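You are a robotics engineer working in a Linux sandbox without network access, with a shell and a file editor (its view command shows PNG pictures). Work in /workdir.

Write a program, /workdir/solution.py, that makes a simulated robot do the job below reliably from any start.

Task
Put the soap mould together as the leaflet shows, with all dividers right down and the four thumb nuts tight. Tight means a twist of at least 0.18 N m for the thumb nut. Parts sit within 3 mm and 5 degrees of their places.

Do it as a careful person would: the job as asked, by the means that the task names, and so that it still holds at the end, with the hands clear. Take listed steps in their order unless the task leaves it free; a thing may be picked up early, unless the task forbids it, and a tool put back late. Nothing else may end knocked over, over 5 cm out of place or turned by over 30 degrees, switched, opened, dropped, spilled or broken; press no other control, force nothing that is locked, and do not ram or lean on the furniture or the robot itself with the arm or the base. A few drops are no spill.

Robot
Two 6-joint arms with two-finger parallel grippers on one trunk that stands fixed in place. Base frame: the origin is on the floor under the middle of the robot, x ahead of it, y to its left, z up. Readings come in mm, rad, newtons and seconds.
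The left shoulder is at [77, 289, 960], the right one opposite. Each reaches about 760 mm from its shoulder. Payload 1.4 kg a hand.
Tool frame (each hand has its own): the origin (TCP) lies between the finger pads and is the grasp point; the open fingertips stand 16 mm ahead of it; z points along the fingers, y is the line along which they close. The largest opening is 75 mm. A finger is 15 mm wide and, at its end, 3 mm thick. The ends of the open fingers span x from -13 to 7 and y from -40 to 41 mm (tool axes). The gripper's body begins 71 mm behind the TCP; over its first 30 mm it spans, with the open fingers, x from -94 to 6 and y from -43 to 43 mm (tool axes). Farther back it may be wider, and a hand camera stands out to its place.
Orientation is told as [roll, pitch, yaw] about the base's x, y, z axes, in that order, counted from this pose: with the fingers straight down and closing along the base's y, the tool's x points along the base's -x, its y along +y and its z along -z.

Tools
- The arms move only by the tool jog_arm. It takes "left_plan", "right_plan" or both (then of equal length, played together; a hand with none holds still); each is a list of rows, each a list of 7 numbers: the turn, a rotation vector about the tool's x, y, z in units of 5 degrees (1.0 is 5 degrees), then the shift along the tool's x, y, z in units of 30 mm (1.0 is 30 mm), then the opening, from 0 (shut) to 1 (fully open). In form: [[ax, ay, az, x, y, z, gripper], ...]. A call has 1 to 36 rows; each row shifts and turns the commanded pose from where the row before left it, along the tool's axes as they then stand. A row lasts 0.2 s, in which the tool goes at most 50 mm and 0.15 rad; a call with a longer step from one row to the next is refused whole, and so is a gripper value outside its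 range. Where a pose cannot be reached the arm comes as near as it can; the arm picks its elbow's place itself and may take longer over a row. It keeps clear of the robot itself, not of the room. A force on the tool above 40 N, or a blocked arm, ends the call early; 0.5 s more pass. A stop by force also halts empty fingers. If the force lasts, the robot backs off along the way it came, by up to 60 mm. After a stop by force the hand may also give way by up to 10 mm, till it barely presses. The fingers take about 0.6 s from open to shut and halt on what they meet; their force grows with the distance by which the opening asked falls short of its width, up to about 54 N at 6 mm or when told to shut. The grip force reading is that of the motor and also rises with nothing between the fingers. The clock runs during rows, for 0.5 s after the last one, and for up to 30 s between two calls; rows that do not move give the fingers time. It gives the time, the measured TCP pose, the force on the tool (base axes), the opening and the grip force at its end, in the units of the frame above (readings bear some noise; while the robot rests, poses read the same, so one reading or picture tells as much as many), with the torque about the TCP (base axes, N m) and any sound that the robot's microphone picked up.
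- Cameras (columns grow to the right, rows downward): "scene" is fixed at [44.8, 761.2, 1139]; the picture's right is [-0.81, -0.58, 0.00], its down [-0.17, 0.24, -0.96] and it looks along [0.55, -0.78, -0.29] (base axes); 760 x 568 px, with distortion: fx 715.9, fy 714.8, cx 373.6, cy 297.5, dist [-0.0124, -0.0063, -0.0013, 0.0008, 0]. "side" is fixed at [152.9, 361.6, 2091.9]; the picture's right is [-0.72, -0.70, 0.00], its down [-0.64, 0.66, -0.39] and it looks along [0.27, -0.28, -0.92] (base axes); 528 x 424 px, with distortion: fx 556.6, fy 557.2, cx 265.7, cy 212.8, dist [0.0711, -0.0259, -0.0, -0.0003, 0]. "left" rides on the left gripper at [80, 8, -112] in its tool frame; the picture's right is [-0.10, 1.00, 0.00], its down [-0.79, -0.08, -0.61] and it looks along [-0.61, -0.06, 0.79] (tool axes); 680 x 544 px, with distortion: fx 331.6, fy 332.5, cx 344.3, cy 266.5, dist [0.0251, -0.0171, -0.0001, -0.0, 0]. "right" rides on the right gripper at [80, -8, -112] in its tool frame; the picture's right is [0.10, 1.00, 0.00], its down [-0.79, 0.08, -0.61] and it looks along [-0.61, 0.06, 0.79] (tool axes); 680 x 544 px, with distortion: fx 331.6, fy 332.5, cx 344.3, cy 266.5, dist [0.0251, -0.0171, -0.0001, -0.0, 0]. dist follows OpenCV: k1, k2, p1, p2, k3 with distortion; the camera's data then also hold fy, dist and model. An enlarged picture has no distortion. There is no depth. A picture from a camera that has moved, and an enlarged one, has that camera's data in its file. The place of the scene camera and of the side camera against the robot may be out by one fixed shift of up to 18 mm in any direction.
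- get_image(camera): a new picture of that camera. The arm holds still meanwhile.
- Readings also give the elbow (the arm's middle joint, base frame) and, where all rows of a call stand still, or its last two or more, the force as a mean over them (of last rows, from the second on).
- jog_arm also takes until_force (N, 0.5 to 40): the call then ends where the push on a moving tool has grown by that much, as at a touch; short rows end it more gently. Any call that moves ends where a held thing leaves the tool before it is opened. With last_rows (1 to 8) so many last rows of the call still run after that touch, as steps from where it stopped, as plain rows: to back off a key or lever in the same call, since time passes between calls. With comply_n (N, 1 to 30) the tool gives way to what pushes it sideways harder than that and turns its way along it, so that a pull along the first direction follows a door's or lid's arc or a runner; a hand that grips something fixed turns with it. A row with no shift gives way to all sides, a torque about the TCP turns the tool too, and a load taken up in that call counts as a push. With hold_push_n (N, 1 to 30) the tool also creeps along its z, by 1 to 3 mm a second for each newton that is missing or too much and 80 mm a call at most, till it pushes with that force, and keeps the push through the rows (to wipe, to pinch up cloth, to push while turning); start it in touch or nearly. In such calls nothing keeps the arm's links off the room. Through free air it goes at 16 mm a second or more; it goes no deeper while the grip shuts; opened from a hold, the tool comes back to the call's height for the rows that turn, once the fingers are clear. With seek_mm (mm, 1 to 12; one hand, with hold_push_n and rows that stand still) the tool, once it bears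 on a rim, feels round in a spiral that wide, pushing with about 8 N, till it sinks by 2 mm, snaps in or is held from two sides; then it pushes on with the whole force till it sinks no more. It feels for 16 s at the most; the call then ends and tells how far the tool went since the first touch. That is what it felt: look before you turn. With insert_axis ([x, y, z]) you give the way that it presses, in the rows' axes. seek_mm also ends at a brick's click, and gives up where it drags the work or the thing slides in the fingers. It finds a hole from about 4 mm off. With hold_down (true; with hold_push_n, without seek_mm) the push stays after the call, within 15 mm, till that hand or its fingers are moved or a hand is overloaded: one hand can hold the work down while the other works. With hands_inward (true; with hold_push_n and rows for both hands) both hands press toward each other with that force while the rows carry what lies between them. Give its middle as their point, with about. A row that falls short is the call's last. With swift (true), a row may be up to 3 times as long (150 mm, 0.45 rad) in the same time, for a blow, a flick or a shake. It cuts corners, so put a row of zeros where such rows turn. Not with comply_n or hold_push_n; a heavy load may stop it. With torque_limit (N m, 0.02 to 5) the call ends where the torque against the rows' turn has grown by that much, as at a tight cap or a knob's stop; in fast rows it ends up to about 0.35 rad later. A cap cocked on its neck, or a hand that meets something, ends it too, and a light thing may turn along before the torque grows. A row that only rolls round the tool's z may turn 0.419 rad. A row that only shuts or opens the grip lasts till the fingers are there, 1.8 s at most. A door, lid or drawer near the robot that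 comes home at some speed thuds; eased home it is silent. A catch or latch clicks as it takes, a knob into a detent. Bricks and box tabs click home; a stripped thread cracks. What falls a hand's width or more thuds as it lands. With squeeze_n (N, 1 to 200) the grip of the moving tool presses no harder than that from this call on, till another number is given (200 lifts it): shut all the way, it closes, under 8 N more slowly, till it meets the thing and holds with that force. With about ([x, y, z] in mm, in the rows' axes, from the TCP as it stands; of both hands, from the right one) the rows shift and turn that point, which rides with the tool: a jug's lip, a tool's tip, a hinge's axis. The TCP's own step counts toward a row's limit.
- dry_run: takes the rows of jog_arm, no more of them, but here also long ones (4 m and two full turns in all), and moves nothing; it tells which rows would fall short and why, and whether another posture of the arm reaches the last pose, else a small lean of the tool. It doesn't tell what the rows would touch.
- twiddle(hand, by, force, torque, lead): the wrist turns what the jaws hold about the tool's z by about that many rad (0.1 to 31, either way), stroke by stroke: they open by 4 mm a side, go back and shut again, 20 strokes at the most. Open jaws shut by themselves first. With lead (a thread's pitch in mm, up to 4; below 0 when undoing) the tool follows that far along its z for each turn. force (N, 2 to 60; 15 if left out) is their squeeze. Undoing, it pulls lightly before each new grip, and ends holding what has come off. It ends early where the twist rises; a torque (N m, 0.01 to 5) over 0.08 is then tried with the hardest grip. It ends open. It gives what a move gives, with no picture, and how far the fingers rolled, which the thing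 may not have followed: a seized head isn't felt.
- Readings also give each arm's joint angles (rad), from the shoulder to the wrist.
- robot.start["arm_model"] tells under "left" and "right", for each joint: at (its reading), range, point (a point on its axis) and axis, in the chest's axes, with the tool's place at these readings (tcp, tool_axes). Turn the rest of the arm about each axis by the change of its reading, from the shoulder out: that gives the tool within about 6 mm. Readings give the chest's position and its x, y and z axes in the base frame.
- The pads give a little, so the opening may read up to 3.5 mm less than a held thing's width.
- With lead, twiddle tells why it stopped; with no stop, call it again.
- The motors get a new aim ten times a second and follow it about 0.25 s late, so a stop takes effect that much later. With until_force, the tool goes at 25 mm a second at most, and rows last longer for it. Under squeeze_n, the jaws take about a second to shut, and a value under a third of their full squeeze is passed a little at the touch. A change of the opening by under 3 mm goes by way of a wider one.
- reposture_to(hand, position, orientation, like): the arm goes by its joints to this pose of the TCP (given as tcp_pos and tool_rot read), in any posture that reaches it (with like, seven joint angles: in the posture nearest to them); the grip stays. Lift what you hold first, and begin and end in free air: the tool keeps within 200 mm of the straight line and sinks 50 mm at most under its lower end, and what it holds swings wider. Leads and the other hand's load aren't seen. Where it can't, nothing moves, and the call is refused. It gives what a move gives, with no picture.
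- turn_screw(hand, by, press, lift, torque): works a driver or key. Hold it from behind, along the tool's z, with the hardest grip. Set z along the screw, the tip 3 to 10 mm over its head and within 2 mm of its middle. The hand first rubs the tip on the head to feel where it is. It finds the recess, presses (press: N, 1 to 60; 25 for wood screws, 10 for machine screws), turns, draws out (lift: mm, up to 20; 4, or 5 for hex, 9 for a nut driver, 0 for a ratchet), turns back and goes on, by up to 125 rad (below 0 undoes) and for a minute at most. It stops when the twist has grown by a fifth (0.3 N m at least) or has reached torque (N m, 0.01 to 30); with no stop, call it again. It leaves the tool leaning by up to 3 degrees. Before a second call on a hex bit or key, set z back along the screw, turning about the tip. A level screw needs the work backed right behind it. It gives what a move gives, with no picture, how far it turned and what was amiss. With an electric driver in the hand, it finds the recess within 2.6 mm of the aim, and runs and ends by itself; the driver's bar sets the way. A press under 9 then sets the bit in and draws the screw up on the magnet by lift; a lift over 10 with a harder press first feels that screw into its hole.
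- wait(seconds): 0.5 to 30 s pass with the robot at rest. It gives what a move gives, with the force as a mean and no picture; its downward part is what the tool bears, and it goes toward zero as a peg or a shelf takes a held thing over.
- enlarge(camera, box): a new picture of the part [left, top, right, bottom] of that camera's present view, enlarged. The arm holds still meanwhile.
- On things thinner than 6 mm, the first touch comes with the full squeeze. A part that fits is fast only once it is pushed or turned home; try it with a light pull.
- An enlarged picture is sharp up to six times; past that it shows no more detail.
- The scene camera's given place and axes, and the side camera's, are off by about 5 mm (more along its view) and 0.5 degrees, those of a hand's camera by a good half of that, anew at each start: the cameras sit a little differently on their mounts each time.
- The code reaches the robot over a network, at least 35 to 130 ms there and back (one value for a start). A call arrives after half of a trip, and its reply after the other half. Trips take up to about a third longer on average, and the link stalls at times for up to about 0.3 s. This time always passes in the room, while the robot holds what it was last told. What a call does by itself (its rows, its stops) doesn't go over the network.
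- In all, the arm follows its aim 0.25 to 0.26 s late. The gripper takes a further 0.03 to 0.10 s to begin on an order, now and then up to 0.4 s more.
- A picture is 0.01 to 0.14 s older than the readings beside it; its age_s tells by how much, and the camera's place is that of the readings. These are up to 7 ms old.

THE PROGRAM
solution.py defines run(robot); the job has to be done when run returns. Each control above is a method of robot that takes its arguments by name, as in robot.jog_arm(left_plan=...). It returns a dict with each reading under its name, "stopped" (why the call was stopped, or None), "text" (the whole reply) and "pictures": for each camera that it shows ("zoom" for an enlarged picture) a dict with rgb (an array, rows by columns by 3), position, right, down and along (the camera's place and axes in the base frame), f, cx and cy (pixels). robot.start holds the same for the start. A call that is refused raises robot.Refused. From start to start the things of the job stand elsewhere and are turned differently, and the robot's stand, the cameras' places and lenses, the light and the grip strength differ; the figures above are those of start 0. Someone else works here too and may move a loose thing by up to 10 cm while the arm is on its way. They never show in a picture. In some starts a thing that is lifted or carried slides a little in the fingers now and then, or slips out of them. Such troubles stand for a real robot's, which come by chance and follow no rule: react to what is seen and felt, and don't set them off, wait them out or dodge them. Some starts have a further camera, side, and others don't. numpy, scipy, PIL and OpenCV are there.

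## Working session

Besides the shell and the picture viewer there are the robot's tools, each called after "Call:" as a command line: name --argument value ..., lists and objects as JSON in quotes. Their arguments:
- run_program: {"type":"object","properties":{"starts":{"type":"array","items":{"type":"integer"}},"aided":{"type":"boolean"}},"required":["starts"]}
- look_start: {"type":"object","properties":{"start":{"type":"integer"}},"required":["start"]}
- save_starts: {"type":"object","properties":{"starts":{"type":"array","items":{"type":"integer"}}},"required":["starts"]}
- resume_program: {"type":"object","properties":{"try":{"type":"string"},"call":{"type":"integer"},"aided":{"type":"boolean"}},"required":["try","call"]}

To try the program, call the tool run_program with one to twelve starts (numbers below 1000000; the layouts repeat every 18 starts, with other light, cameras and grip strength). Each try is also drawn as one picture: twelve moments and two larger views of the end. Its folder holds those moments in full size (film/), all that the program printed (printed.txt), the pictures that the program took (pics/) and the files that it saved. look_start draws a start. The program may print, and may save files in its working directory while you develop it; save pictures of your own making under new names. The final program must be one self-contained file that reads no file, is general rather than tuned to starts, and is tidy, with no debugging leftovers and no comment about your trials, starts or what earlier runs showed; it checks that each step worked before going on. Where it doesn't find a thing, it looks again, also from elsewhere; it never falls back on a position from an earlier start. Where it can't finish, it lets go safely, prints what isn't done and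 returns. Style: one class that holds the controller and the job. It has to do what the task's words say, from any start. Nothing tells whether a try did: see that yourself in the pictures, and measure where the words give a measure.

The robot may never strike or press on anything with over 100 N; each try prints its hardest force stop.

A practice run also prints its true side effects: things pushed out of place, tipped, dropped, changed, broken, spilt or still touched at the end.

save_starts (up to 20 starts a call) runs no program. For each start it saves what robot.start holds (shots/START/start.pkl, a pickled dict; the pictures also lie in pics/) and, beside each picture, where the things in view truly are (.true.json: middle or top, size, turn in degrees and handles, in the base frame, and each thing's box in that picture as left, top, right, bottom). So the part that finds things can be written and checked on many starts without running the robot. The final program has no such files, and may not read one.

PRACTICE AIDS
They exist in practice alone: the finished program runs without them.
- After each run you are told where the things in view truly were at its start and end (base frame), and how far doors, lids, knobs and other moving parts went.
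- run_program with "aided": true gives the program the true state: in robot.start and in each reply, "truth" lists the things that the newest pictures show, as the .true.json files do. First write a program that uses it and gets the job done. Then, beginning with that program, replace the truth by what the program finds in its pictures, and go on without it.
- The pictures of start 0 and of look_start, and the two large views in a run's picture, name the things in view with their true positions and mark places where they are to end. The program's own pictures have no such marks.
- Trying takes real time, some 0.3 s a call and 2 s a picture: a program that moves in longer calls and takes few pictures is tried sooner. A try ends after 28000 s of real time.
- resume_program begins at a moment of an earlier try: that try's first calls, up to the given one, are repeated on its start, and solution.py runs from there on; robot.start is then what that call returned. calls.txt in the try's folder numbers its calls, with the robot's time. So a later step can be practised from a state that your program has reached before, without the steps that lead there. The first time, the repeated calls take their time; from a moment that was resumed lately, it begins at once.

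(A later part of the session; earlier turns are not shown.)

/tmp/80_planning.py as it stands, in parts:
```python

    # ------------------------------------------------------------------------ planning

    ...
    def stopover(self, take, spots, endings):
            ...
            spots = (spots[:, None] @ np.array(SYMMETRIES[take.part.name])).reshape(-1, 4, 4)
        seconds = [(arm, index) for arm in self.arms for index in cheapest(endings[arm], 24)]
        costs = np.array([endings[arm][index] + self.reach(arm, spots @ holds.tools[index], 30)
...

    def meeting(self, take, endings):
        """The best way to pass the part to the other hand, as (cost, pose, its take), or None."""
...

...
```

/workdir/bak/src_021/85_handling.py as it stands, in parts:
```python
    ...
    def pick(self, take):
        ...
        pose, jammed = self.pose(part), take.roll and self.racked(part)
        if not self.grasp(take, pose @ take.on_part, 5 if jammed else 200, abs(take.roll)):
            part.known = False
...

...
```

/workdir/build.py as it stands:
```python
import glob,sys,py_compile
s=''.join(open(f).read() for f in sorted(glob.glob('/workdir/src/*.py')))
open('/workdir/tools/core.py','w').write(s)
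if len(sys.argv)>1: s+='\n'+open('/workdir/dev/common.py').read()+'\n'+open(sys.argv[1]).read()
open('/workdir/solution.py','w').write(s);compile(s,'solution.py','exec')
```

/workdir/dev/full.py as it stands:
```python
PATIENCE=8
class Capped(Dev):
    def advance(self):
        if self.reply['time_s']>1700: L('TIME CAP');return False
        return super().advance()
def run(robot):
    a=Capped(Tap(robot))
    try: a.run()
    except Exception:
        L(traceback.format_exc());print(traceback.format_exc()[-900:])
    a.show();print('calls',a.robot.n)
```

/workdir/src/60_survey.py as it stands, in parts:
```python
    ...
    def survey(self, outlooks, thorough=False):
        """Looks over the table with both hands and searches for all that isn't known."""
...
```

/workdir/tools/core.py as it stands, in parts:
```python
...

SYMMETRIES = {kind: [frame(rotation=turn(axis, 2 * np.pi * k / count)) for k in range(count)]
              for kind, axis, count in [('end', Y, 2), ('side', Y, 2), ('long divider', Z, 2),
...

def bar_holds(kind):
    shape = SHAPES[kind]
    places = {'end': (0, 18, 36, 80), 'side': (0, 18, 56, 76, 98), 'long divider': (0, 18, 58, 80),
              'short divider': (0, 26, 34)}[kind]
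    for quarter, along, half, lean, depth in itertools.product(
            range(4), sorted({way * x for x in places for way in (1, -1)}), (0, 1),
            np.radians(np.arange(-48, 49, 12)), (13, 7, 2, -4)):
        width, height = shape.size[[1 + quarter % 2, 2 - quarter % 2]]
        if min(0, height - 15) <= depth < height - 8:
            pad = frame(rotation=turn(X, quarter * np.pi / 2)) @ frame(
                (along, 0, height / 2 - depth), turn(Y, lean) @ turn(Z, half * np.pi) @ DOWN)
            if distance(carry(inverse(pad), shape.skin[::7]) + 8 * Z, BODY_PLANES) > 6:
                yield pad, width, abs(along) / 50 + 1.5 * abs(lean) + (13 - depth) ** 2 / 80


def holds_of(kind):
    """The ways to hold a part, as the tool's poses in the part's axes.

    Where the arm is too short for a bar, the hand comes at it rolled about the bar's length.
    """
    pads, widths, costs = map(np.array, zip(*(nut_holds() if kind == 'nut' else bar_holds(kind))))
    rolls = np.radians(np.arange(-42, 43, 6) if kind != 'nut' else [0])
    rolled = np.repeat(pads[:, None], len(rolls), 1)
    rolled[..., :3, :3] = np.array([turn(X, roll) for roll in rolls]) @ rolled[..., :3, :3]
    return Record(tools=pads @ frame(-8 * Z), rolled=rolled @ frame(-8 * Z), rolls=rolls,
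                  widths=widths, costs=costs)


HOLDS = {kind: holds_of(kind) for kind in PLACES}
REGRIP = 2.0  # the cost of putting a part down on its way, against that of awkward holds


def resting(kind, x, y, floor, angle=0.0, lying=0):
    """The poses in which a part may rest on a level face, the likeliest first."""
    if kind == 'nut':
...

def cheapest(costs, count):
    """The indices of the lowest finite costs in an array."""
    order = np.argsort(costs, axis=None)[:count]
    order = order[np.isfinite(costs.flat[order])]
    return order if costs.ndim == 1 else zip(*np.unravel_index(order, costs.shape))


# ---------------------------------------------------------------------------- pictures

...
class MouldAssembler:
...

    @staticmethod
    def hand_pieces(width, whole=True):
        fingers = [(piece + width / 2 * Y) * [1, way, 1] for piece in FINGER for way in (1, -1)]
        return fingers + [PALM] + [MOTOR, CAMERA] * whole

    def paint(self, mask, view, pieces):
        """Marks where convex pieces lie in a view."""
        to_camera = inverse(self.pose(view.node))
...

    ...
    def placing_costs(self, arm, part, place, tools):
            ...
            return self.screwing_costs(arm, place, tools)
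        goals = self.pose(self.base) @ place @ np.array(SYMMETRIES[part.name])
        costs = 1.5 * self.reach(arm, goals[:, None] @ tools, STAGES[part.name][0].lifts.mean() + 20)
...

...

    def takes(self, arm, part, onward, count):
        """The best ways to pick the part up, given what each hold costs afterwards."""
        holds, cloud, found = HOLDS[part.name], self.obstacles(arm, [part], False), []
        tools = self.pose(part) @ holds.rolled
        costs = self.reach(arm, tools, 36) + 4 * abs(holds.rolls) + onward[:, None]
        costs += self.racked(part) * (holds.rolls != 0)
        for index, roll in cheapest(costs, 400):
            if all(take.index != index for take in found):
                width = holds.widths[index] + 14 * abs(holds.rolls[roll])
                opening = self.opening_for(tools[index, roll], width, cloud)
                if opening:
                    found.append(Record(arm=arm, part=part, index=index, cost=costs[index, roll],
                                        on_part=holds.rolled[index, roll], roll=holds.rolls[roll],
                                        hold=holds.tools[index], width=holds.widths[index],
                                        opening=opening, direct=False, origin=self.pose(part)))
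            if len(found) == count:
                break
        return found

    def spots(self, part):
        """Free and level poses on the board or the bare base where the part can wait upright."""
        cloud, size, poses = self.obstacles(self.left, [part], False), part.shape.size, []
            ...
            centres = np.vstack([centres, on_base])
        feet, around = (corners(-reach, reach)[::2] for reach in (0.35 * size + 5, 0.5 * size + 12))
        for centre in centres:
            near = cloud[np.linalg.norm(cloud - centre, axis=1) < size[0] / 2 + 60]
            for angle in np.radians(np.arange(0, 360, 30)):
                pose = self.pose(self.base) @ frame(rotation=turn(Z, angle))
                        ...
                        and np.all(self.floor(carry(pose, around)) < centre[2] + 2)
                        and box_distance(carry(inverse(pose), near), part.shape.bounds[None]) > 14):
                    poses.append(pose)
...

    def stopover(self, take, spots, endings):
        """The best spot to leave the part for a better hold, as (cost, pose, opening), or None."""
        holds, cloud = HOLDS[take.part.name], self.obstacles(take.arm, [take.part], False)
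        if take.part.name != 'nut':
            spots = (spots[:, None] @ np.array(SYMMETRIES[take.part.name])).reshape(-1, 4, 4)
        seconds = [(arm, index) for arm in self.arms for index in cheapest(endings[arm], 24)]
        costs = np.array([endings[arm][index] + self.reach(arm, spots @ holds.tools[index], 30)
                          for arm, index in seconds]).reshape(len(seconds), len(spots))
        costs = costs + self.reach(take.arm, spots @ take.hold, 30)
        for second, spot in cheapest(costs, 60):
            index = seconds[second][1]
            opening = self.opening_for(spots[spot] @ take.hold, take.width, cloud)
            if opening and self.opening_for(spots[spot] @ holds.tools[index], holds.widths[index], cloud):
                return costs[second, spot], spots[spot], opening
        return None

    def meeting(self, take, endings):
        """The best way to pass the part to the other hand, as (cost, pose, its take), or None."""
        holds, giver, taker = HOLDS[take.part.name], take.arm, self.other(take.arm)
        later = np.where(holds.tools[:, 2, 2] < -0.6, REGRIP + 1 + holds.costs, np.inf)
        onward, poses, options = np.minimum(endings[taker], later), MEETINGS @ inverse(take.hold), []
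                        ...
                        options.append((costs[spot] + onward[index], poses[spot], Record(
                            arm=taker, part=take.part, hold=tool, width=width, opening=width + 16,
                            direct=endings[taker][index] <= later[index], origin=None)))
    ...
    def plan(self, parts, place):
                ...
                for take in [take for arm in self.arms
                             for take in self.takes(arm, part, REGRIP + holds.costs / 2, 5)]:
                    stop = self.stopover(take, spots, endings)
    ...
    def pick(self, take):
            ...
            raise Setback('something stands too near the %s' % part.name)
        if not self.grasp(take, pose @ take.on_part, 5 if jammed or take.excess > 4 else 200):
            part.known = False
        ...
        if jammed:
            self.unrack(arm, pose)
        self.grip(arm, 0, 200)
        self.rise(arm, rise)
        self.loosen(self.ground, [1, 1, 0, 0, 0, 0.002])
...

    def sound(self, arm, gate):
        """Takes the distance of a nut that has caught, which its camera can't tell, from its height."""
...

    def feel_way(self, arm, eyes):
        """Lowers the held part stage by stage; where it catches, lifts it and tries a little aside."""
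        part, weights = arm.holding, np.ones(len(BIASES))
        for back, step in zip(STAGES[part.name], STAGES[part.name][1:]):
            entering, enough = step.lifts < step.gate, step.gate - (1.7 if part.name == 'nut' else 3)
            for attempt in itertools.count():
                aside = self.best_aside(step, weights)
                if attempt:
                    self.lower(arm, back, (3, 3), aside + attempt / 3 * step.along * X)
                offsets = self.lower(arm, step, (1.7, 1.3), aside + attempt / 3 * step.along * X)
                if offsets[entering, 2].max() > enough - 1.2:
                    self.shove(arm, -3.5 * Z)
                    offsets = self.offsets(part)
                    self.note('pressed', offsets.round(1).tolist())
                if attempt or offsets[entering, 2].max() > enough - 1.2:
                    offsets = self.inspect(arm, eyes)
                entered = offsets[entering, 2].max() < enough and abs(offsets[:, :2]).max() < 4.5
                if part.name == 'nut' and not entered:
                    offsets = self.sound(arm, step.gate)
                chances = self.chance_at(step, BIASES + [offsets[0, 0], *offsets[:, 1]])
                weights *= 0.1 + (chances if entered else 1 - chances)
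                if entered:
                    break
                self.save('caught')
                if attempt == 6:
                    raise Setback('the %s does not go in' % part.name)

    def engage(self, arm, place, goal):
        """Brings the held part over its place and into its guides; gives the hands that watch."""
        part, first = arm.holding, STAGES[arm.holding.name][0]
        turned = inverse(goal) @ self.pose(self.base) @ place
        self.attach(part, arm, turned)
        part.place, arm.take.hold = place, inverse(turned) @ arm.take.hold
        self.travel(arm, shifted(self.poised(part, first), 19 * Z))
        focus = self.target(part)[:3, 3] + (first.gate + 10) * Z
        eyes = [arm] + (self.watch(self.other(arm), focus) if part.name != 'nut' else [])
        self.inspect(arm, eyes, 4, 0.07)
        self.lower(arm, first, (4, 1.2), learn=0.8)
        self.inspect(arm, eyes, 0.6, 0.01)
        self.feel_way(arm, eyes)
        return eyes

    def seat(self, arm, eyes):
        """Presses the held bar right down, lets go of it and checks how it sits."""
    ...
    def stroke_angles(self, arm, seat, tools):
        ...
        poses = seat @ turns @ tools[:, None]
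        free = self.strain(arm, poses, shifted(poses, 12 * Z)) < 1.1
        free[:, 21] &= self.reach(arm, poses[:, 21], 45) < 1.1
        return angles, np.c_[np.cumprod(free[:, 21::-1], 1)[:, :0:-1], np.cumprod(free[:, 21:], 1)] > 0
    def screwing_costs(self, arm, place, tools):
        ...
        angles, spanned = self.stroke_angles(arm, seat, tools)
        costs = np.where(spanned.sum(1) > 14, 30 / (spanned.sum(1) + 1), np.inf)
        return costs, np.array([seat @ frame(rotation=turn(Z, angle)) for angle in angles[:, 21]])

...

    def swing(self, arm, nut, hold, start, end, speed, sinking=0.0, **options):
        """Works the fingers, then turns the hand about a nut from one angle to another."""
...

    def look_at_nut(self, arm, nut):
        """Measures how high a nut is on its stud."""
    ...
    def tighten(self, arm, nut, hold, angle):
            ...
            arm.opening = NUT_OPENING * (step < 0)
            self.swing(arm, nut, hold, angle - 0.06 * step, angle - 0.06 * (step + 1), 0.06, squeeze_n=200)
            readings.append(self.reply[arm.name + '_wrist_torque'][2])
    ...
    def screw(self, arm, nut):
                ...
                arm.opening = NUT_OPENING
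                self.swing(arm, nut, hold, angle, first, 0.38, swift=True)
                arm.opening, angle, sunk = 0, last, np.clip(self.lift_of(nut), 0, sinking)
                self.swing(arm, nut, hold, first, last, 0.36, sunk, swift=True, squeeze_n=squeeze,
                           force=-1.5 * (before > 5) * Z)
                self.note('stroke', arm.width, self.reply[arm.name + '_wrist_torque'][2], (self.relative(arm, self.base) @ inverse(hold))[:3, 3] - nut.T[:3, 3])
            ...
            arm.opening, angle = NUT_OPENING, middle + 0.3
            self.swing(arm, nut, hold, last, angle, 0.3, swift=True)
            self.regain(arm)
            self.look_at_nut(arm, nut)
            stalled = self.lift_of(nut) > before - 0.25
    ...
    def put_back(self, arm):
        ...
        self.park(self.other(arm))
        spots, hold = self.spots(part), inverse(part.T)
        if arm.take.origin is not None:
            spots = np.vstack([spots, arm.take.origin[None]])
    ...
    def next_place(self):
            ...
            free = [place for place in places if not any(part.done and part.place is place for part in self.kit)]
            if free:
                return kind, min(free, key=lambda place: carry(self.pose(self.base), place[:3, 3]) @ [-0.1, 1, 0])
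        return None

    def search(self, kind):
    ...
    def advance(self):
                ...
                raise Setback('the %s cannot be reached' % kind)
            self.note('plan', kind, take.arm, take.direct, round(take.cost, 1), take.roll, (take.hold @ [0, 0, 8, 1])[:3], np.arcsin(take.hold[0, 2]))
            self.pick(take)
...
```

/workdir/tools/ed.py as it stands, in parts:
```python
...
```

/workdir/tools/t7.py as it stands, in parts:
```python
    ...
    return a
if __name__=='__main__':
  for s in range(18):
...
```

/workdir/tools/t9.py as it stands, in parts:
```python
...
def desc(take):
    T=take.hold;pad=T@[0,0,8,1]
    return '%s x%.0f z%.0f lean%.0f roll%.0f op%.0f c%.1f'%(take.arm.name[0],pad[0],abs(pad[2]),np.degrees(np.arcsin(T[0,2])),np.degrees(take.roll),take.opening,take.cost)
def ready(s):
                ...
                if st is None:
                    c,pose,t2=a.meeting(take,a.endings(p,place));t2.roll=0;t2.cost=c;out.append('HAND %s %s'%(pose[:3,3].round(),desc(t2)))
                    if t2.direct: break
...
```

```bash
cd /workdir/tools && python3 - <<'EOF'
from ed import *
between('10',"def bar_holds(kind):","HOLDS = {",'''def bar_holds(kind):
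    shape = SHAPES[kind]
    places = {'end': (0, 18, 36, 80), 'side': (0, 18, 56, 76, 98), 'long divider': (0, 18, 58, 80, 98),
              'short divider': (0, 26, 34)}[kind]
    for quarter, along, half, lean in itertools.product(
            range(4), sorted({way * x for x in places for way in (1, -1)}), (0, 1),
            np.radians(np.arange(-48, 49, 12))):
        width, height = shape.size[[1 + quarter % 2, 2 - quarter % 2]]
        deepest = height - min(2, height / 5) - 8 * np.cos(lean) - 8 * abs(np.sin(lean))
        for depth in (13, 7, 2) if height > 30 else (deepest, deepest - height / 4):
            pad = frame(rotation=turn(X, quarter * np.pi / 2)) @ frame(
                (along, 0, height / 2 - depth), turn(Y, lean) @ turn(Z, half * np.pi) @ DOWN)
            if distance(carry(inverse(pad), shape.skin[::7]) + 8 * Z, BODY_PLANES) > 6:
                yield pad, width, abs(along) / 50 + 1.5 * abs(lean) + (min(13, deepest) - depth) ** 2 / 80


def holds_of(kind):
    """The ways to hold a part, as the tool's poses in the part's axes.

    Where the arm is too short for a bar, the hand comes at it askew, and the shutting fingers set it
    straight: one that stands is rolled about its length, one that lies is swung round on the table.
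    """
    pads, widths, costs = map(np.array, zip(*(nut_holds() if kind == 'nut' else bar_holds(kind))))
    skews = np.radians(np.arange(-42, 43, 6) if kind != 'nut' else [0])
    axes = np.where(widths[:, None] > 30, np.cross(X, pads[:, :3, 1]), X)
    skewed = np.repeat(pads[:, None], len(skews), 1)
    for index, skew in enumerate(skews):
        skewed[:, index, :3, :3] = Rotation.from_rotvec(skew * axes).as_matrix() @ pads[:, :3, :3]
    excess = (widths[:, None] + 14 * abs(np.sin(skews))) / np.cos(skews) - widths[:, None]
    return Record(tools=pads @ frame(-8 * Z), widths=widths, costs=costs, skewed=skewed @ frame(-8 * Z),
                  excess=excess, skew_costs=np.where(widths[:, None] + excess < OPENING - 9, 4 * abs(skews), np.inf))


''')
between('80',"    def takes(","    def spots(",'''    def takes(self, arm, part, onward, count):
        """The best ways to pick the part up, given what each hold costs afterwards."""
        holds, cloud, found = HOLDS[part.name], self.obstacles(arm, [part], False), {}
        tools = self.pose(part) @ holds.skewed
        costs = self.reach(arm, tools, 36) + holds.skew_costs + onward[:, None]
        costs += self.racked(part) * (holds.excess > 0)
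        for index, skew in cheapest(costs, 400):
            width, excess = holds.widths[index], holds.excess[index, skew]
            if index not in found and (opening := self.opening_for(tools[index, skew], width + excess, cloud)):
                found[index] = Record(arm=arm, part=part, cost=costs[index, skew], hold=holds.tools[index],
                                      on_part=holds.skewed[index, skew], width=width, excess=excess,
                                      opening=opening, direct=False, origin=self.pose(part))
            if len(found) == count:
                break
        return list(found.values())

''')
sub('80',"hold=tool, width=width, opening=width + 16,","hold=tool, width=width, excess=0, opening=width + 16,")
sub('85',"5 if jammed or take.excess > 4 else 200","5 if jammed else 200")
sub('85',"""            self.unrack(arm, pose)
        self.grip(arm, 0, 200)
""","""            self.unrack(arm, pose)
            self.grip(arm, 0, 200)
""")
sub('85',"""        if not self.grasp(take, pose @ take.on_part, 5""","""        goal = shifted(pose @ take.on_part, -1.5 * (take.width > 45) * Z)  # a flat divider is thin
        if not self.grasp(take, goal, 5""")
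sub('90',"round(take.cost, 1), take.roll,","round(take.cost, 1), round(take.excess, 1),")
EOF
sed -i "s/roll%.0f op/ex%.0f op/; s/np.degrees(take.roll)/take.excess/; s/t2.roll=0;//" t9.py; cd ..; python3 build.py dev/full.py; cd tools; python3 t9.py 4 | head -6
```

```text
== layout 4 [419.66 -10.31]
   end [ 422. -131.] r x0 z7 lean24 ex0 op40 c0.6 0.3s
   end [418. 111.] r x-18 z7 lean-36 ex6 op46 c2.6 0.7s
   side [359. -11.] l x0 z7 lean0 ex0 op30 c0.0 0.7s
   side [480.  -9.] l x18 z0 lean48 ex14 op72 c6.1 | HAND [313. -70. 930.] r x-56 z7 lean12 ex0 op28 c1.5 3.6s
   long divider [420. -10.] l x0 z15 lean-12 ex0 op23 c0.3 0.6sTraceback (most recent call last):
  File "/workdir/tools/t9.py", line 27, in <module>
    print('  ',kind,(a.pose(a.base)@place)[:2,3].round(),' | '.join(out),'%.1fs'%(time.time()-t),flush=True)
    ~~~~~^^^^^^^^^^^^^^^^^^^^^^^^^^^^^^^^^^^^^^^^^^^^^^^^^^^^^^^^^^^^^^^^^^^^^^^^^^^^^^^^^^^^^^^^^^^^^^^^^^^
BrokenPipeError: [Errno 32] Broken pipe
Exception ignored on flushing sys.stdout:
BrokenPipeError: [Errno 32] Broken pipe
```

```bash
cd /workdir/tools && python3 - <<'EOF'
from ed import *
sub('80',"""        feet, around =""","""        elif part.name == 'nut':
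            ledges = np.mgrid[-75:76:25, -86:87:172, 0:1].reshape(3, -1).T
            centres = np.vstack([centres, carry(self.pose(self.base), ledges)])
        feet, around =""")
sub('80',"(0.35 * size + 5, 0.5 * size + 12)","(0.35 * size + 4, 0.5 * size + 12)")
sub('80',"part.shape.bounds[None]) > 14):","part.shape.bounds[None]) > min(14, size[0] / 6)):")
sub('80',"Free and level poses on the board or the bare base where","Free and level poses on the board or the base where")
sub('90',"""            if free:
                return kind, min(free, key=lambda place: carry(self.pose(self.base), place[:3, 3]) @ [-0.1, 1, 0])
""","""            if free:
                order = np.array([-0.1, -1 if kind == 'nut' else 1, 0])
                return kind, min(free, key=lambda place: carry(self.pose(self.base), place[:3, 3]) @ order)
""")
sub('87',"""        costs = np.where(spanned.sum(1) > 14, 30 / (spanned.sum(1) + 1), np.inf)
""","""        costs = np.where(spanned.sum(1) > 12, 30 / (spanned.sum(1) + 1), np.inf)
        costs += 20 * np.maximum(0, tools[:, 2, 2] + 0.82)  # a hand that leans far needs wide swings
""")
sub('87',"""        free = self.strain(arm, poses, shifted(poses, 12 * Z)) < 1.1
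""","""        free = self.strain(arm, poses, shifted(poses, 12 * Z)) < 0.4
""")
EOF
cat > t9.py <<'EOF'
from t7 import *
MouldAssembler.note=lambda *a:None
def desc(take):
    T=take.hold;pad=T@[0,0,8,1]
    if take.part.name=='nut': return '%s lean%.0f c%.1f'%(take.arm.name[0],np.degrees(np.arccos(-T[2,2])),take.cost)
    return '%s x%.0f z%.0f lean%.0f ex%.0f op%.0f c%.1f'%(take.arm.name[0],pad[0],abs(pad[2]),np.degrees(np.arcsin(T[0,2])),take.excess,take.opening,take.cost)
def ready(s):
    a=world(s);a.put(a.base,a.ground,a.base_ways()[0][-1],np.ones(6));return a
def play(a,only=None):
    while a.next_place():
        kind,place=a.next_place();t=time.time();out=[]
        parts=[p for p in a.kit if p.name==kind and not p.done];p=parts[0]
        for leg in range(4 if only in(None,kind) else 0):
            take=a.plan(parts,place)
            if take is None: out.append('NONE');p=parts[0];break
            out.append(desc(take));p=take.part
            if take.direct: break
            st=a.stopover(take,a.spots(p),a.endings(p,place))
            if st is None:
                c,pose,t2=a.meeting(take,a.endings(p,place));t2.cost=c;out.append('HAND %s %s'%(pose[:3,3].round(),desc(t2)))
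                if t2.direct: break
                take=t2;st=a.stopover(take,a.spots(p),a.endings(p,place))
            a.put(p,a.ground,st[1],np.ones(6));out.append('@%s'%st[1][:3,3].round())
        if kind=='nut' and out:
            e=a.endings(p,place);arm=min(a.arms,key=lambda x:e[x].min());h=HOLDS['nut'].tools[e[arm].argmin()];an,sp=a.stroke_angles(arm,a.pose(a.base)@place,h[None])
            q=np.array([joints_for(arm.side,a.pose(a.base)@place@frame(rotation=turn(Z,x))@h) for x in an[sp]]) if sp.any() else np.zeros((1,6))
            out.append('screw %s lean%.0f span%.1f elbow%.2f'%(arm.name[0],np.degrees(np.arccos(-h[2,2])),sp.sum()/10,q[:,2].min()))
        a.put(p,a.base,a.pose(a.base)@place,np.ones(6));p.done=True;p.place=place
        if out: print('  ',kind[:5],(a.pose(a.base)@place)[:2,3].round(),' | '.join(out),flush=True)
if __name__=='__main__':
  only=None
  for s in sys.argv[1:]:
    if not s.isdigit(): only=s;continue
    a=ready(int(s));print('== layout',s,a.pose(a.base)[:2,3]);play(a,only)
EOF
cd ..; python3 build.py dev/full.py; cd tools; (python3 t9.py nut 0 1 2 3 4 5 6 7 8 > /tmp/a.txt &  python3 t9.py nut 9 10 11 12 13 14 15 16 17 > /tmp/b.txt; wait); cat /tmp/a.txt /tmp/b.txt | sed 's/nut //; s/\. / /g; s/\.\]/]/g'
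```

```text
== layout 0 [479.19  14.69]
   [559 137] r lean30 c3.9 | @[393  13 770] | l lean30 c1.6 | screw l lean30 span2.7 elbow0.79
   [395 134] r lean30 c1.9 | screw l lean15 span3.7 elbow1.75
   [ 563 -105] r lean30 c1.8 | screw r lean30 span2.3 elbow0.84
   [ 399 -108] r lean15 c0.8 | screw r lean15 span3.7 elbow1.67
== layout 9 [400  47]
   [482 168] l lean30 c1.4 | screw l lean15 span3.7 elbow1.33
   [318 168] r lean30 c1.7 | screw l lean15 span3.7 elbow2.16
   [482 -74] r lean15 c0.8 | screw r lean15 span3.7 elbow1.03
   [318 -74] r lean15 c0.8 | screw l lean15 span3.7 elbow1.24
== layout 10 [400.36  58.15]
   [480 181] l lean15 c0.8 | screw l lean15 span3.7 elbow1.37
   [316 178] r lean30 c1.8 | screw l lean15 span3.7 elbow2.19
   [484 -61] r lean15 c0.8 | screw r lean15 span3.7 elbow0.94
   [320 -64] r lean15 c0.8 | screw l lean15 span3.7 elbow1.29
== layout 11 [435.36  17.31]
   [519 137] l lean45 c3.4 | @[514 236 754] | l lean15 c0.8 | screw l lean15 span3.5 elbow0.96
   [355 140] r lean30 c1.7 | screw l lean15 span3.7 elbow1.95
   [ 515 -105] r lean15 c0.9 | screw r lean15 span3.3 elbow0.90
   [ 351 -102] r lean15 c0.8 | screw r lean15 span3.7 elbow1.87
== layout 12 [400 -12]
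   [482 109] l lean45 c3.9 | @[456 308 754] | l lean15 c0.8 | screw l lean15 span3.7 elbow1.17
   [318 109] r lean15 c0.8 | screw l lean15 span3.7 elbow2.02
   [ 482 -133] r lean15 c0.8 | screw r lean15 span3.7 elbow1.25
   [ 318 -133] r lean120 c4.2 | HAND [398 -64 920] l lean15 c1.2 | screw r lean15 span3.7 elbow2.08
== layout 13 [478.49  33.69]
   [558 156] NONE | screw l lean15 span2.3 elbow0.74
   [394 153] r lean30 c2.0 | screw l lean15 span3.7 elbow1.80
   [563 -86] r lean30 c1.8 | screw r lean30 span2.3 elbow0.75
   [399 -89] r lean30 c1.4 | screw r lean15 span3.7 elbow1.61
== layout 14 [400  81]
   [482 202] l lean15 c0.9 | screw l lean15 span3.7 elbow1.40
   [318 202] l lean30 c1.4 | screw l lean15 span3.7 elbow2.22
   [482 -40] r lean15 c0.9 | screw r lean15 span3.3 elbow0.90
   [318 -40] r lean45 c3.3 | @[ 367 -149  754] | r lean15 c0.8 | screw l lean15 span3.7 elbow1.44
== layout 15 [469  66]
   [551 187] r lean105 c7.0 | HAND [398 -64 919] l lean0 c3.8 | @[514 356 754] | l lean15 c0.9 | screw l lean15 span3.1 elbow0.82
   [387 187] r lean45 c4.7 | screw l lean15 span3.7 elbow1.90
   [551 -55] r lean30 c1.9 | screw r lean30 span2.1 elbow0.83
   [387 -55] r lean15 c0.8 | screw l lean15 span3.7 elbow0.99
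== layout 16 [400  58]
   [482 179] l lean15 c1.2 | screw l lean15 span3.7 elbow1.36
   [318 179] r lean30 c1.8 | screw l lean15 span3.7 elbow2.18
   [482 -63] r lean15 c0.8 | screw r lean15 span3.7 elbow0.98
   [318 -63] r lean15 c0.8 | screw l lean15 span3.7 elbow1.31
== layout 17 [431  58]
   [513 179] l lean45 c3.3 | @[476 318 754] | l lean15 c0.8 | screw l lean15 span3.7 elbow1.12
   [349 179] r lean30 c2.0 | screw l lean15 span3.7 elbow2.06
   [513 -63] r lean15 c1.0 | screw r lean15 span2.9 elbow0.75
   [349 -63] r lean30 c1.4 | screw l lean15 span3.7 elbow1.16Traceback (most recent call last):
  File "/workdir/tools/t9.py", line 34, in <module>
    a=ready(int(s));print('== layout',s,a.pose(a.base)[:2,3]);play(a,only)
  File "/workdir/tools/t9.py", line 8, in ready
    a=world(s);a.put(a.base,a.ground,a.base_ways()[0][-1],np.ones(6));return a
  File "/workdir/tools/t7.py", line 3, in world
    robot,S=survey(s);a=MouldAssembler(robot);tr=truth(s);left=list(a.parts)
            ~~~~~~^^^
  File "/workdir/tools/off.py", line 22, in survey
    L=pickle.load(open(run+'/log.pkl','rb'));fs=sorted(glob.glob(run+'/pics/*zoom.png'));out=[]
                  ~~~~^^^^^^^^^^^^^^^^^^^^^
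FileNotFoundError: [Errno 2] No such file or directory: '/workdir/runs/019_start1/log.pkl'
```

```bash
cd /workdir/tools && python3 - <<'EOF'
from ed import *
s=open('t7.py').read().replace("robot,S=survey(s);a=MouldAssembler(robot)","a=MouldAssembler(Record(start=pickle.load(open(f'/workdir/shots/{s%18}/start.pkl','rb'))))");open('t7.py','w').write(s)
sub('10',"""    return Record(tools=pads @ frame(-8 * Z), widths=widths,""","""    upright = (np.array(SYMMETRIES[kind])[:, None] @ pads)[..., 2, 2].min(0) < -0.55
    return Record(tools=pads @ frame(-8 * Z), upright=upright, widths=widths,""")
sub('80',"self.takes(arm, part, REGRIP + holds.costs / 2, 5)]","self.takes(arm, part, np.where(holds.upright, REGRIP + holds.costs / 2, np.inf), 5)]")
EOF
cd ..; python3 build.py dev/full.py; cd tools; cat > t36.py <<'EOF'
from t9 import *
a=ready(13)
for kind,places in PLACES.items():
    for place,p in zip(places,[p for p in a.kit if p.name==kind]):
        if kind!='nut': a.put(p,a.base,a.pose(a.base)@place,np.ones(6));p.done=True;p.place=place
kind,place=a.next_place();nuts=[p for p in a.kit if p.name=='nut'];H=HOLDS['nut']
e=a.endings(nuts[0],place);ln=lambda i:np.degrees(np.arccos(-H.tools[i][2,2])).round()
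print([(x.name,np.isfinite(e[x]).sum(),sorted({(ln(i),e[x][i].round(1)) for i in cheapest(e[x],200)})[:12]) for x in a.arms])
p=nuts[0];sp=a.spots(p);print(np.unique(sp[:,:3,3].round(),axis=0).astype(int).tolist())
cloud=a.obstacles(a.left,[p],False)
for y in (-75,-25,25,75):
  for S,nm in ((frame((y,-86,8.5)),'ledge'),(frame((121*np.sign(y),abs(y)/2.5*(-1)**(abs(y)>50),48.5)),'wall')):
    S=a.pose(a.base)@S;out=[]
    for arm in a.arms:
        c=a.reach(arm,S@H.tools,30);out.append(sorted({ln(i) for i in cheapest(c,400) if a.opening_for(S@H.tools[i],25,cloud)}))
    print(nm,S[:3,3].round(),out)
EOF
python3 t36.py | sed 's/np.float64//g; s/[()]//g'
```

```text
['left', np.int6468, [15.0, 1.3, 30.0, 1.5, 45.0, 4.3, 60.0, 9.0], 'right', np.int640, []]
[[391, 107, 770], [392, 57, 770], [392, 82, 770], [393, -18, 770], [393, 7, 770], [393, 32, 770], [394, -43, 770], [428, 333, 754], [430, 243, 754], [437, -147, 754], [438, -237, 754], [440, -327, 754], [458, 333, 754], [460, 243, 754], [467, -147, 754], [468, -237, 754], [470, -327, 754], [488, 334, 754], [489, 274, 754], [489, 304, 754], [490, 214, 754], [490, 244, 754], [497, -176, 754], [497, -146, 754], [498, -236, 754], [498, -206, 754], [499, -296, 754], [499, -266, 754], [500, -326, 754], [518, 334, 754], [519, 274, 754], [519, 304, 754], [520, 244, 754], [527, -175, 754], [527, -146, 754], [528, -235, 754], [528, -205, 754], [529, -295, 754], [530, -325, 754], [548, 335, 754], [549, 275, 754], [549, 305, 754], [550, 245, 754], [557, -175, 754], [557, -145, 754], [558, -205, 754], [559, -295, 754], [560, -325, 754], [563, 110, 770], [564, 35, 770], [564, 60, 770], [564, 85, 770], [565, -15, 770], [565, 10, 770], [566, -40, 770], [578, 335, 754], [579, 275, 754], [579, 305, 754], [580, 245, 754], [581, 185, 754], [586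, -114, 754], [587, -174, 754], [587, -144, 754], [588, -234, 754], [588, -204, 754], [589, -294, 754], [589, -264, 754], [590, -324, 754], [608, 336, 754], [609, 276, 754], [609, 306, 754], [610, 246, 754], [611, 156, 754], [611, 186, 754], [612, 96, 754], [612, 126, 754], [613, 36, 754], [613, 66, 754], [614, 6, 754], [615, -54, 754], [615, -24, 754], [616, -114, 754], [616, -84, 754], [617, -174, 754], [617, -144, 754], [618, -234, 754], [618, -204, 754], [619, -294, 754], [619, -264, 754], [620, -324, 754]]
ledge [391. 107. 770.] [[15.0, 30.0, 45.0], [15.0, 30.0, 45.0]]
wall [446. 154. 810.] [[0.0, 15.0, 30.0, 45.0, 60.0], [30.0, 45.0, 60.0]]
ledge [392.  57. 770.] [[15.0, 30.0, 45.0], [15.0, 30.0, 45.0]]
wall [486. 155. 810.] [[0.0, 15.0, 30.0, 45.0, 60.0], [45.0]]
ledge [393.   7. 770.] [[15.0, 30.0, 45.0], [15.0, 30.0, 45.0]]
wall [491. -87. 810.] [[30.0, 45.0], [0.0, 15.0, 30.0, 45.0, 60.0]]
ledge [394. -43. 770.] [[30.0, 45.0], [15.0, 30.0, 45.0]]
wall [451. -88. 810.] [[30.0, 45.0, 60.0], [0.0, 15.0, 30.0, 45.0, 60.0]]
```

```bash
cd /workdir/tools && python3 - <<'EOF'
from ed import *
between('80',"        seconds = [(arm, index) for arm","    def meeting(",'''        seconds = [(arm, index) for arm in self.arms for index in cheapest(endings[arm], 40)]
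        costs = np.array([endings[arm][index] + self.reach(arm, spots @ holds.tools[index], 30)
                          for arm, index in seconds]).reshape(len(seconds), len(spots))
        costs = costs + self.reach(take.arm, spots @ take.hold, 30)
        for _ in range(300):
            for second, spot in cheapest(costs, 1):
                index = seconds[second][1]
                if not (opening := self.opening_for(spots[spot] @ take.hold, take.width, cloud)):
                    costs[:, spot] = np.inf
                elif self.opening_for(spots[spot] @ holds.tools[index], holds.widths[index], cloud):
                    return costs[second, spot], spots[spot], opening
                costs[second, spot] = np.inf
        return None

''')
between('10',"def cheapest(","# -------",'''def cheapest(costs, count):
    """The indices of the lowest finite costs in an array."""
    finite = np.flatnonzero(np.isfinite(costs))
    order = finite[np.argsort(costs.flat[finite], kind='stable')[:count]]
    return order if costs.ndim == 1 else zip(*np.unravel_index(order, costs.shape))


''')
s=open('/workdir/src/80_planning.py').read()
old=s[s.index("        for _ in range(300):"):s.index("    def meeting(")]
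sub('80',old,'''        openings, checks = {}, 0
        for second, spot in cheapest(costs, 5000):
            if spot not in openings:
                openings[spot] = self.opening_for(spots[spot] @ take.hold, take.width, cloud)
            if openings[spot] and (checks := checks + 1) < 200:
                index = seconds[second][1]
                if self.opening_for(spots[spot] @ holds.tools[index], holds.widths[index], cloud):
                    return costs[second, spot], spots[spot], openings[spot]
        return None

''')
EOF
cd ..; python3 build.py dev/full.py; cd tools; time (python3 t9.py nut 0 1 2 3 4 5 6 7 8 > /tmp/a.txt &  python3 t9.py nut 12 13 15 > /tmp/b.txt; wait); cat /tmp/a.txt /tmp/b.txt | sed 's/nut //; s/\. / /g; s/\.\]/]/g'
```

```text
== layout 0 [479.19  14.69]
   [559 137] r lean30 c3.9 | @[392  88 770] | l lean30 c1.6 | screw l lean30 span2.7 elbow0.79
   [395 134] r lean30 c1.9 | screw l lean15 span3.7 elbow1.75
   [ 563 -105] r lean30 c1.8 | screw r lean30 span2.3 elbow0.84
   [ 399 -108] r lean15 c0.8 | screw r lean15 span3.7 elbow1.67
== layout 1 [431  58]
   [513 179] r lean15 c3.4 | @[ 446 -132  754] | l lean30 c1.4 | screw l lean15 span3.7 elbow1.12
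   [349 179] r lean30 c2.0 | screw l lean15 span3.7 elbow2.06
   [513 -63] r lean15 c1.0 | screw r lean15 span2.9 elbow0.75
   [349 -63] r lean30 c1.4 | screw l lean15 span3.7 elbow1.16
== layout 2 [431  -2]
   [513 119] r lean30 c3.7 | @[345 -77 770] | l lean30 c1.5 | screw l lean15 span3.5 elbow0.96
   [349 119] r lean15 c1.0 | screw l lean15 span3.7 elbow1.92
   [ 513 -123] r lean15 c0.8 | screw r lean15 span3.7 elbow0.95
   [ 349 -123] r lean15 c0.8 | screw r lean15 span3.7 elbow1.93
== layout 3 [471.66  20.31]
   [556 140] r lean15 c6.4 | @[ 423 -199  754] | l lean45 c3.9 | @[433 371 754] | l lean15 c1.4 | screw l lean15 span2.1 elbow0.74
   [392 143] r lean30 c1.9 | screw l lean15 span3.7 elbow1.79
   [ 552 -102] r lean30 c1.7 | screw r lean30 span2.5 elbow0.85
   [388 -99] r lean15 c0.8 | screw r lean15 span3.7 elbow1.70
== layout 4 [419.66 -10.31]
   [500 112] l lean45 c3.3 | @[520 241 754] | l lean15 c0.8 | screw l lean15 span3.7 elbow1.04
   [336 109] r lean15 c0.8 | screw l lean15 span3.7 elbow1.95
   [ 504 -130] r lean15 c0.8 | screw r lean15 span3.7 elbow1.06
   [ 340 -133] r lean15 c0.8 | screw r lean15 span3.7 elbow2.00
== layout 5 [431   8]
   [513 129] r lean15 c3.8 | @[ 386 -212  754] | l lean30 c1.9 | screw l lean15 span3.7 elbow0.97
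   [349 129] r lean15 c1.2 | screw l lean15 span3.7 elbow1.95
   [ 513 -113] r lean15 c0.8 | screw r lean15 span3.5 elbow0.93
   [ 349 -113] r lean15 c0.8 | screw r lean15 span3.7 elbow1.91
== layout 6 [399.66  50.96]
   [484 171] l lean30 c1.4 | screw l lean15 span3.7 elbow1.33
   [320 173] r lean30 c1.8 | screw l lean15 span3.7 elbow2.17
   [480 -71] r lean15 c0.8 | screw r lean15 span3.7 elbow1.04
   [316 -69] r lean30 c1.4 | screw l lean15 span3.7 elbow1.29
== layout 7 [425.66 -42.31]
   [506  80] NONE | screw l lean15 span3.3 elbow0.88
   [342  77] r lean15 c0.8 | screw l lean15 span3.7 elbow1.83
   [ 510 -162] r lean15 c0.8 | screw r lean15 span3.7 elbow1.11
   [ 346 -165] r lean15 c0.8 | screw r lean15 span3.7 elbow2.04
== layout 8 [431  68]
   [513 189] l lean45 c3.3 | @[386 408 754] | l lean15 c0.8 | screw l lean15 span3.7 elbow1.14
   [349 189] r lean30 c2.2 | screw l lean15 span3.7 elbow2.07
   [513 -53] r lean15 c1.2 | screw r lean15 span2.5 elbow0.75
   [349 -53] r lean15 c0.8 | screw l lean15 span3.7 elbow1.23
== layout 12 [400 -12]
   [482 109] r lean15 c2.8 | @[486  13 770] | l lean15 c0.8 | screw l lean15 span3.7 elbow1.17
   [318 109] r lean15 c0.8 | screw l lean15 span3.7 elbow2.02
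   [ 482 -133] r lean15 c0.8 | screw r lean15 span3.7 elbow1.25
   [ 318 -133] r lean120 c4.2 | HAND [398 -64 920] l lean15 c1.2 | screw r lean15 span3.7 elbow2.08
== layout 13 [478.49  33.69]
   [558 156] r lean15 c3.5 | @[ 437 -147  754] | l lean30 c1.5 | screw l lean15 span2.3 elbow0.74
   [394 153] r lean30 c2.0 | screw l lean15 span3.7 elbow1.80
   [563 -86] r lean30 c1.8 | screw r lean30 span2.3 elbow0.75
   [399 -89] r lean30 c1.4 | screw r lean15 span3.7 elbow1.61
== layout 15 [469  66]
   [551 187] r lean15 c3.5 | @[ 424 -154  754] | l lean30 c1.5 | screw l lean15 span3.1 elbow0.82
   [387 187] r lean15 c3.4 | @[ 484 -124  754] | l lean30 c1.4 | screw l lean15 span3.7 elbow1.90
   [551 -55] r lean30 c1.9 | screw r lean30 span2.1 elbow0.83
   [387 -55] r lean120 c4.1 | HAND [398 -64 920] l lean15 c1.0 | screw l lean15 span3.7 elbow0.99
real	1m29.130s
user	1m57.026s
sys	0m1.518s
```

```bash
cd /workdir/tools && python3 - <<'EOF'
from ed import *
between('80',"    def stopover(","    def meeting(",'''    def stopover(self, take, spots, endings):
        """The best spot to leave the part for a better hold, as (cost, pose, opening), or None."""
        holds, cloud, options = HOLDS[take.part.name], self.obstacles(take.arm, [take.part], False), []
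        poses = spots[:, None] @ SYMMETRIES[take.part.name]
        seconds = [(arm, index) for arm in self.arms for index in cheapest(endings[arm], 54)]
        before = self.reach(take.arm, poses @ take.hold, 30)
        after = np.array([endings[arm][index] + self.reach(arm, spots @ holds.tools[index], 30)
                          for arm, index in seconds] + [np.full(len(spots), np.inf)]).T
        for spot in cheapest(before.min(1) + after.min(1), 50):
            firsts = ((before[spot, k], poses[spot, k], opening) for k in cheapest(before[spot], 8)
                      if (opening := self.opening_for(poses[spot, k] @ take.hold, take.width, cloud)))
            laters = (after[spot, k] for k in cheapest(after[spot], 16) if self.opening_for(
                spots[spot] @ holds.tools[seconds[k][1]], holds.widths[seconds[k][1]], cloud))
            if (first := next(firsts, None)) and (later := next(laters, None)) is not None:
                options.append((first[0] + later, *first[1:]))
            if len(options) == 3:
                break
        return min(options, key=lambda option: option[0], default=None)

''')
sub('80',"for angle in np.radians(np.arange(0, 360, 30)):","for angle in np.radians(np.arange(0, 360, 30 if part.name != 'nut' else 360)):")
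sub('80',"@ np.array(SYMMETRIES[part.name])","@ SYMMETRIES[part.name]")
sub('10',"np.array(SYMMETRIES[kind])[:, None]","SYMMETRIES[kind][:, None]")
sub('10',"{kind: [frame(rotation=turn(axis, 2 * np.pi * k / count)) for k in range(count)]","{kind: np.array([frame(rotation=turn(axis, 2 * np.pi * k / count)) for k in range(count)])")
sub('90',"""        spots, hold = self.spots(part), inverse(part.T)
""","""        spots, hold = (self.spots(part)[:, None] @ SYMMETRIES[part.name]).reshape(-1, 4, 4), inverse(part.T)
""")
# fitting
between('86',"    def sound(","    def seat(",'''    def feel_way(self, arm, eyes):
        """Lowers the held part stage by stage; where it catches, lifts it and tries a little aside."""
        part, weights, trim = arm.holding, np.ones(len(BIASES)), np.zeros(3)
        nut = part.name == 'nut'
        for back, step in zip(STAGES[part.name], STAGES[part.name][1:]):
            entering, enough = step.lifts < step.gate, step.gate - (1.7 if nut else 3)
            for attempt in itertools.count():
                aside = self.best_aside(step, weights) + attempt / 3 * step.along * X
                if attempt:
                    self.lower(arm, back, (3, 3), aside + trim)
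                offsets = self.lower(arm, step, (1.7, 1.3), aside + trim)
                miss = self.errors_of(offsets) - aside - step.along * X
                if offsets[entering, 2].max() > enough - 1.2:
                    self.shove(arm, -3.5 * Z)
                    offsets = self.offsets(part)
                    self.note('pressed', offsets.round(1).tolist())
                if attempt or nut or offsets[entering, 2].max() > enough - 1.2:
                    offsets = self.inspect(arm, eyes)
                entered = offsets[entering, 2].max() < enough and abs(offsets[:, :2]).max() < (2.2 if nut else 4.5)
                chances = self.chance_at(step, BIASES + self.errors_of(offsets))
                weights *= 0.1 + (chances if entered else 1 - chances)
                if entered:
                    break
                trim = np.clip(trim - 0.6 * miss, -3, 3)
                self.save('caught')
                if attempt == 6:
                    raise Setback('the %s does not go in' % part.name)

    def engage(self, arm, place, goal):
        """Brings the held part over its place and into its guides; gives the hands that watch."""
        part, first = arm.holding, STAGES[arm.holding.name][0]
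        turned = inverse(goal) @ self.pose(self.base) @ place
        self.attach(part, arm, turned)
        part.place, arm.take.hold = place, inverse(turned) @ arm.take.hold
        self.travel(arm, shifted(self.poised(part, first), 19 * Z))
        eyes = [arm, *self.watch(self.other(arm), self.target(part)[:3, 3] + first.gate * Z + 10 * Z)]
        self.inspect(arm, eyes, 4, 0.07)
        for attempt in range(3):
            if attempt:
                self.lower(arm, stage(first.gate, first.lifts - first.gate + 14, first.along), (5, 5))
            miss = self.errors_of(self.lower(arm, first, (4, 1.2), learn=0.8)) - first.along * X
            if np.all(abs(miss) < (1.5, 1.1, 1.1)):
                break
        self.inspect(arm, eyes, 0.6, 0.01)
        self.feel_way(arm, eyes)
        return eyes

''')
sub('86',"""    @staticmethod
    def chance_at(""",'''    @staticmethod
    def errors_of(offsets):
        """The offsets that matter on the way in: along the part, and across it at either foot."""
        return np.r_[offsets[:, 0].mean(), offsets[:, 1]]

    @staticmethod
    def chance_at(''')
# nut strokes
between('87',"    def swing(","    def look_at_nut(",'''    def swing(self, arm, nut, hold, start, end, sinking=0.0, **options):
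        """Works the fingers, then turns the hand about a nut from one angle to another."""
        seat = self.pose(self.base) @ nut.place @ frame(self.lift_of(nut) * Z)
        shares = np.linspace(0, 1, int(abs(end - start) / 0.135) + 2)[1:]
        poses = [seat @ frame(-share * sinking * Z, turn(Z, start + share * (end - start))) @ hold
                 for share in shares]
        self.follow({arm: [self.joints(arm, pose) for pose in poses]}, pause=True, **options)

''')
sub('87',"angle - 0.06 * (step + 1), 0.06, squeeze_n=200)","angle - 0.06 * (step + 1), squeeze_n=200)")
sub('87',"self.swing(arm, nut, hold, angle, first, 0.38, swift=True)","self.swing(arm, nut, hold, angle, first)")
sub('87',"""first, last, 0.36, sunk, swift=True, squeeze_n=squeeze,
                           force=-1.5 * (before > 5) * Z)""","""first, last, sunk, squeeze_n=squeeze, force=-1.5 * (before > 5) * Z)""")
sub('87',"""last, angle, 0.3, swift=True)
            self.regain(arm)
""","""last, angle)
""")
EOF
cd ..; python3 build.py dev/full.py; cd tools; time (python3 t9.py nut 0 3 7 > /tmp/a.txt &  python3 t9.py nut 12 13 15 > /tmp/b.txt; wait); cat /tmp/a.txt /tmp/b.txt | sed 's/nut //; s/\. / /g; s/\.\]/]/g'
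```

```text
== layout 0 [479.19  14.69]
   [559 137] r lean30 c3.9 | @[392  88 770] | l lean30 c1.6 | screw l lean30 span2.7 elbow0.79
   [395 134] r lean30 c1.9 | screw l lean15 span3.7 elbow1.75
   [ 563 -105] r lean30 c1.8 | screw r lean30 span2.3 elbow0.84
   [ 399 -108] r lean15 c0.8 | screw r lean15 span3.7 elbow1.67
== layout 3 [471.66  20.31]
   [556 140] r lean15 c6.4 | @[ 483 -170  754] | l lean45 c3.9 | @[433 371 754] | l lean15 c1.4 | screw l lean15 span2.1 elbow0.74
   [392 143] r lean30 c1.9 | screw l lean15 span3.7 elbow1.79
   [ 552 -102] r lean30 c1.7 | screw r lean30 span2.5 elbow0.85
   [388 -99] r lean15 c0.8 | screw r lean15 span3.7 elbow1.70
== layout 7 [425.66 -42.31]
   [506  80] NONE | screw l lean15 span3.3 elbow0.88
   [342  77] r lean15 c0.8 | screw l lean15 span3.7 elbow1.83
   [ 510 -162] r lean15 c0.8 | screw r lean15 span3.7 elbow1.11
   [ 346 -165] r lean15 c0.8 | screw r lean15 span3.7 elbow2.04
== layout 12 [400 -12]
   [482 109] r lean15 c3.5 | @[ 396 -202  754] | l lean30 c1.6 | screw l lean15 span3.7 elbow1.17
   [318 109] r lean15 c0.8 | screw l lean15 span3.7 elbow2.02
   [ 482 -133] r lean15 c0.8 | screw r lean15 span3.7 elbow1.25
   [ 318 -133] r lean120 c4.2 | HAND [398 -64 920] l lean15 c1.2 | screw r lean15 span3.7 elbow2.08
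== layout 13 [478.49  33.69]
   [558 156] r lean15 c3.5 | @[ 437 -147  754] | l lean30 c1.5 | screw l lean15 span2.3 elbow0.74
   [394 153] r lean30 c2.0 | screw l lean15 span3.7 elbow1.80
   [563 -86] r lean30 c1.8 | screw r lean30 span2.3 elbow0.75
   [399 -89] r lean30 c1.4 | screw r lean15 span3.7 elbow1.61
== layout 15 [469  66]
   [551 187] r lean15 c3.5 | @[ 484 -124  754] | l lean30 c1.5 | screw l lean15 span3.1 elbow0.82
   [387 187] r lean15 c3.4 | @[ 484 -124  754] | l lean30 c1.4 | screw l lean15 span3.7 elbow1.90
   [551 -55] r lean30 c1.9 | screw r lean30 span2.1 elbow0.83
   [387 -55] r lean120 c4.1 | HAND [398 -64 920] l lean15 c1.0 | screw l lean15 span3.7 elbow0.99
real	0m46.292s
user	1m31.142s
sys	0m0.715s
```

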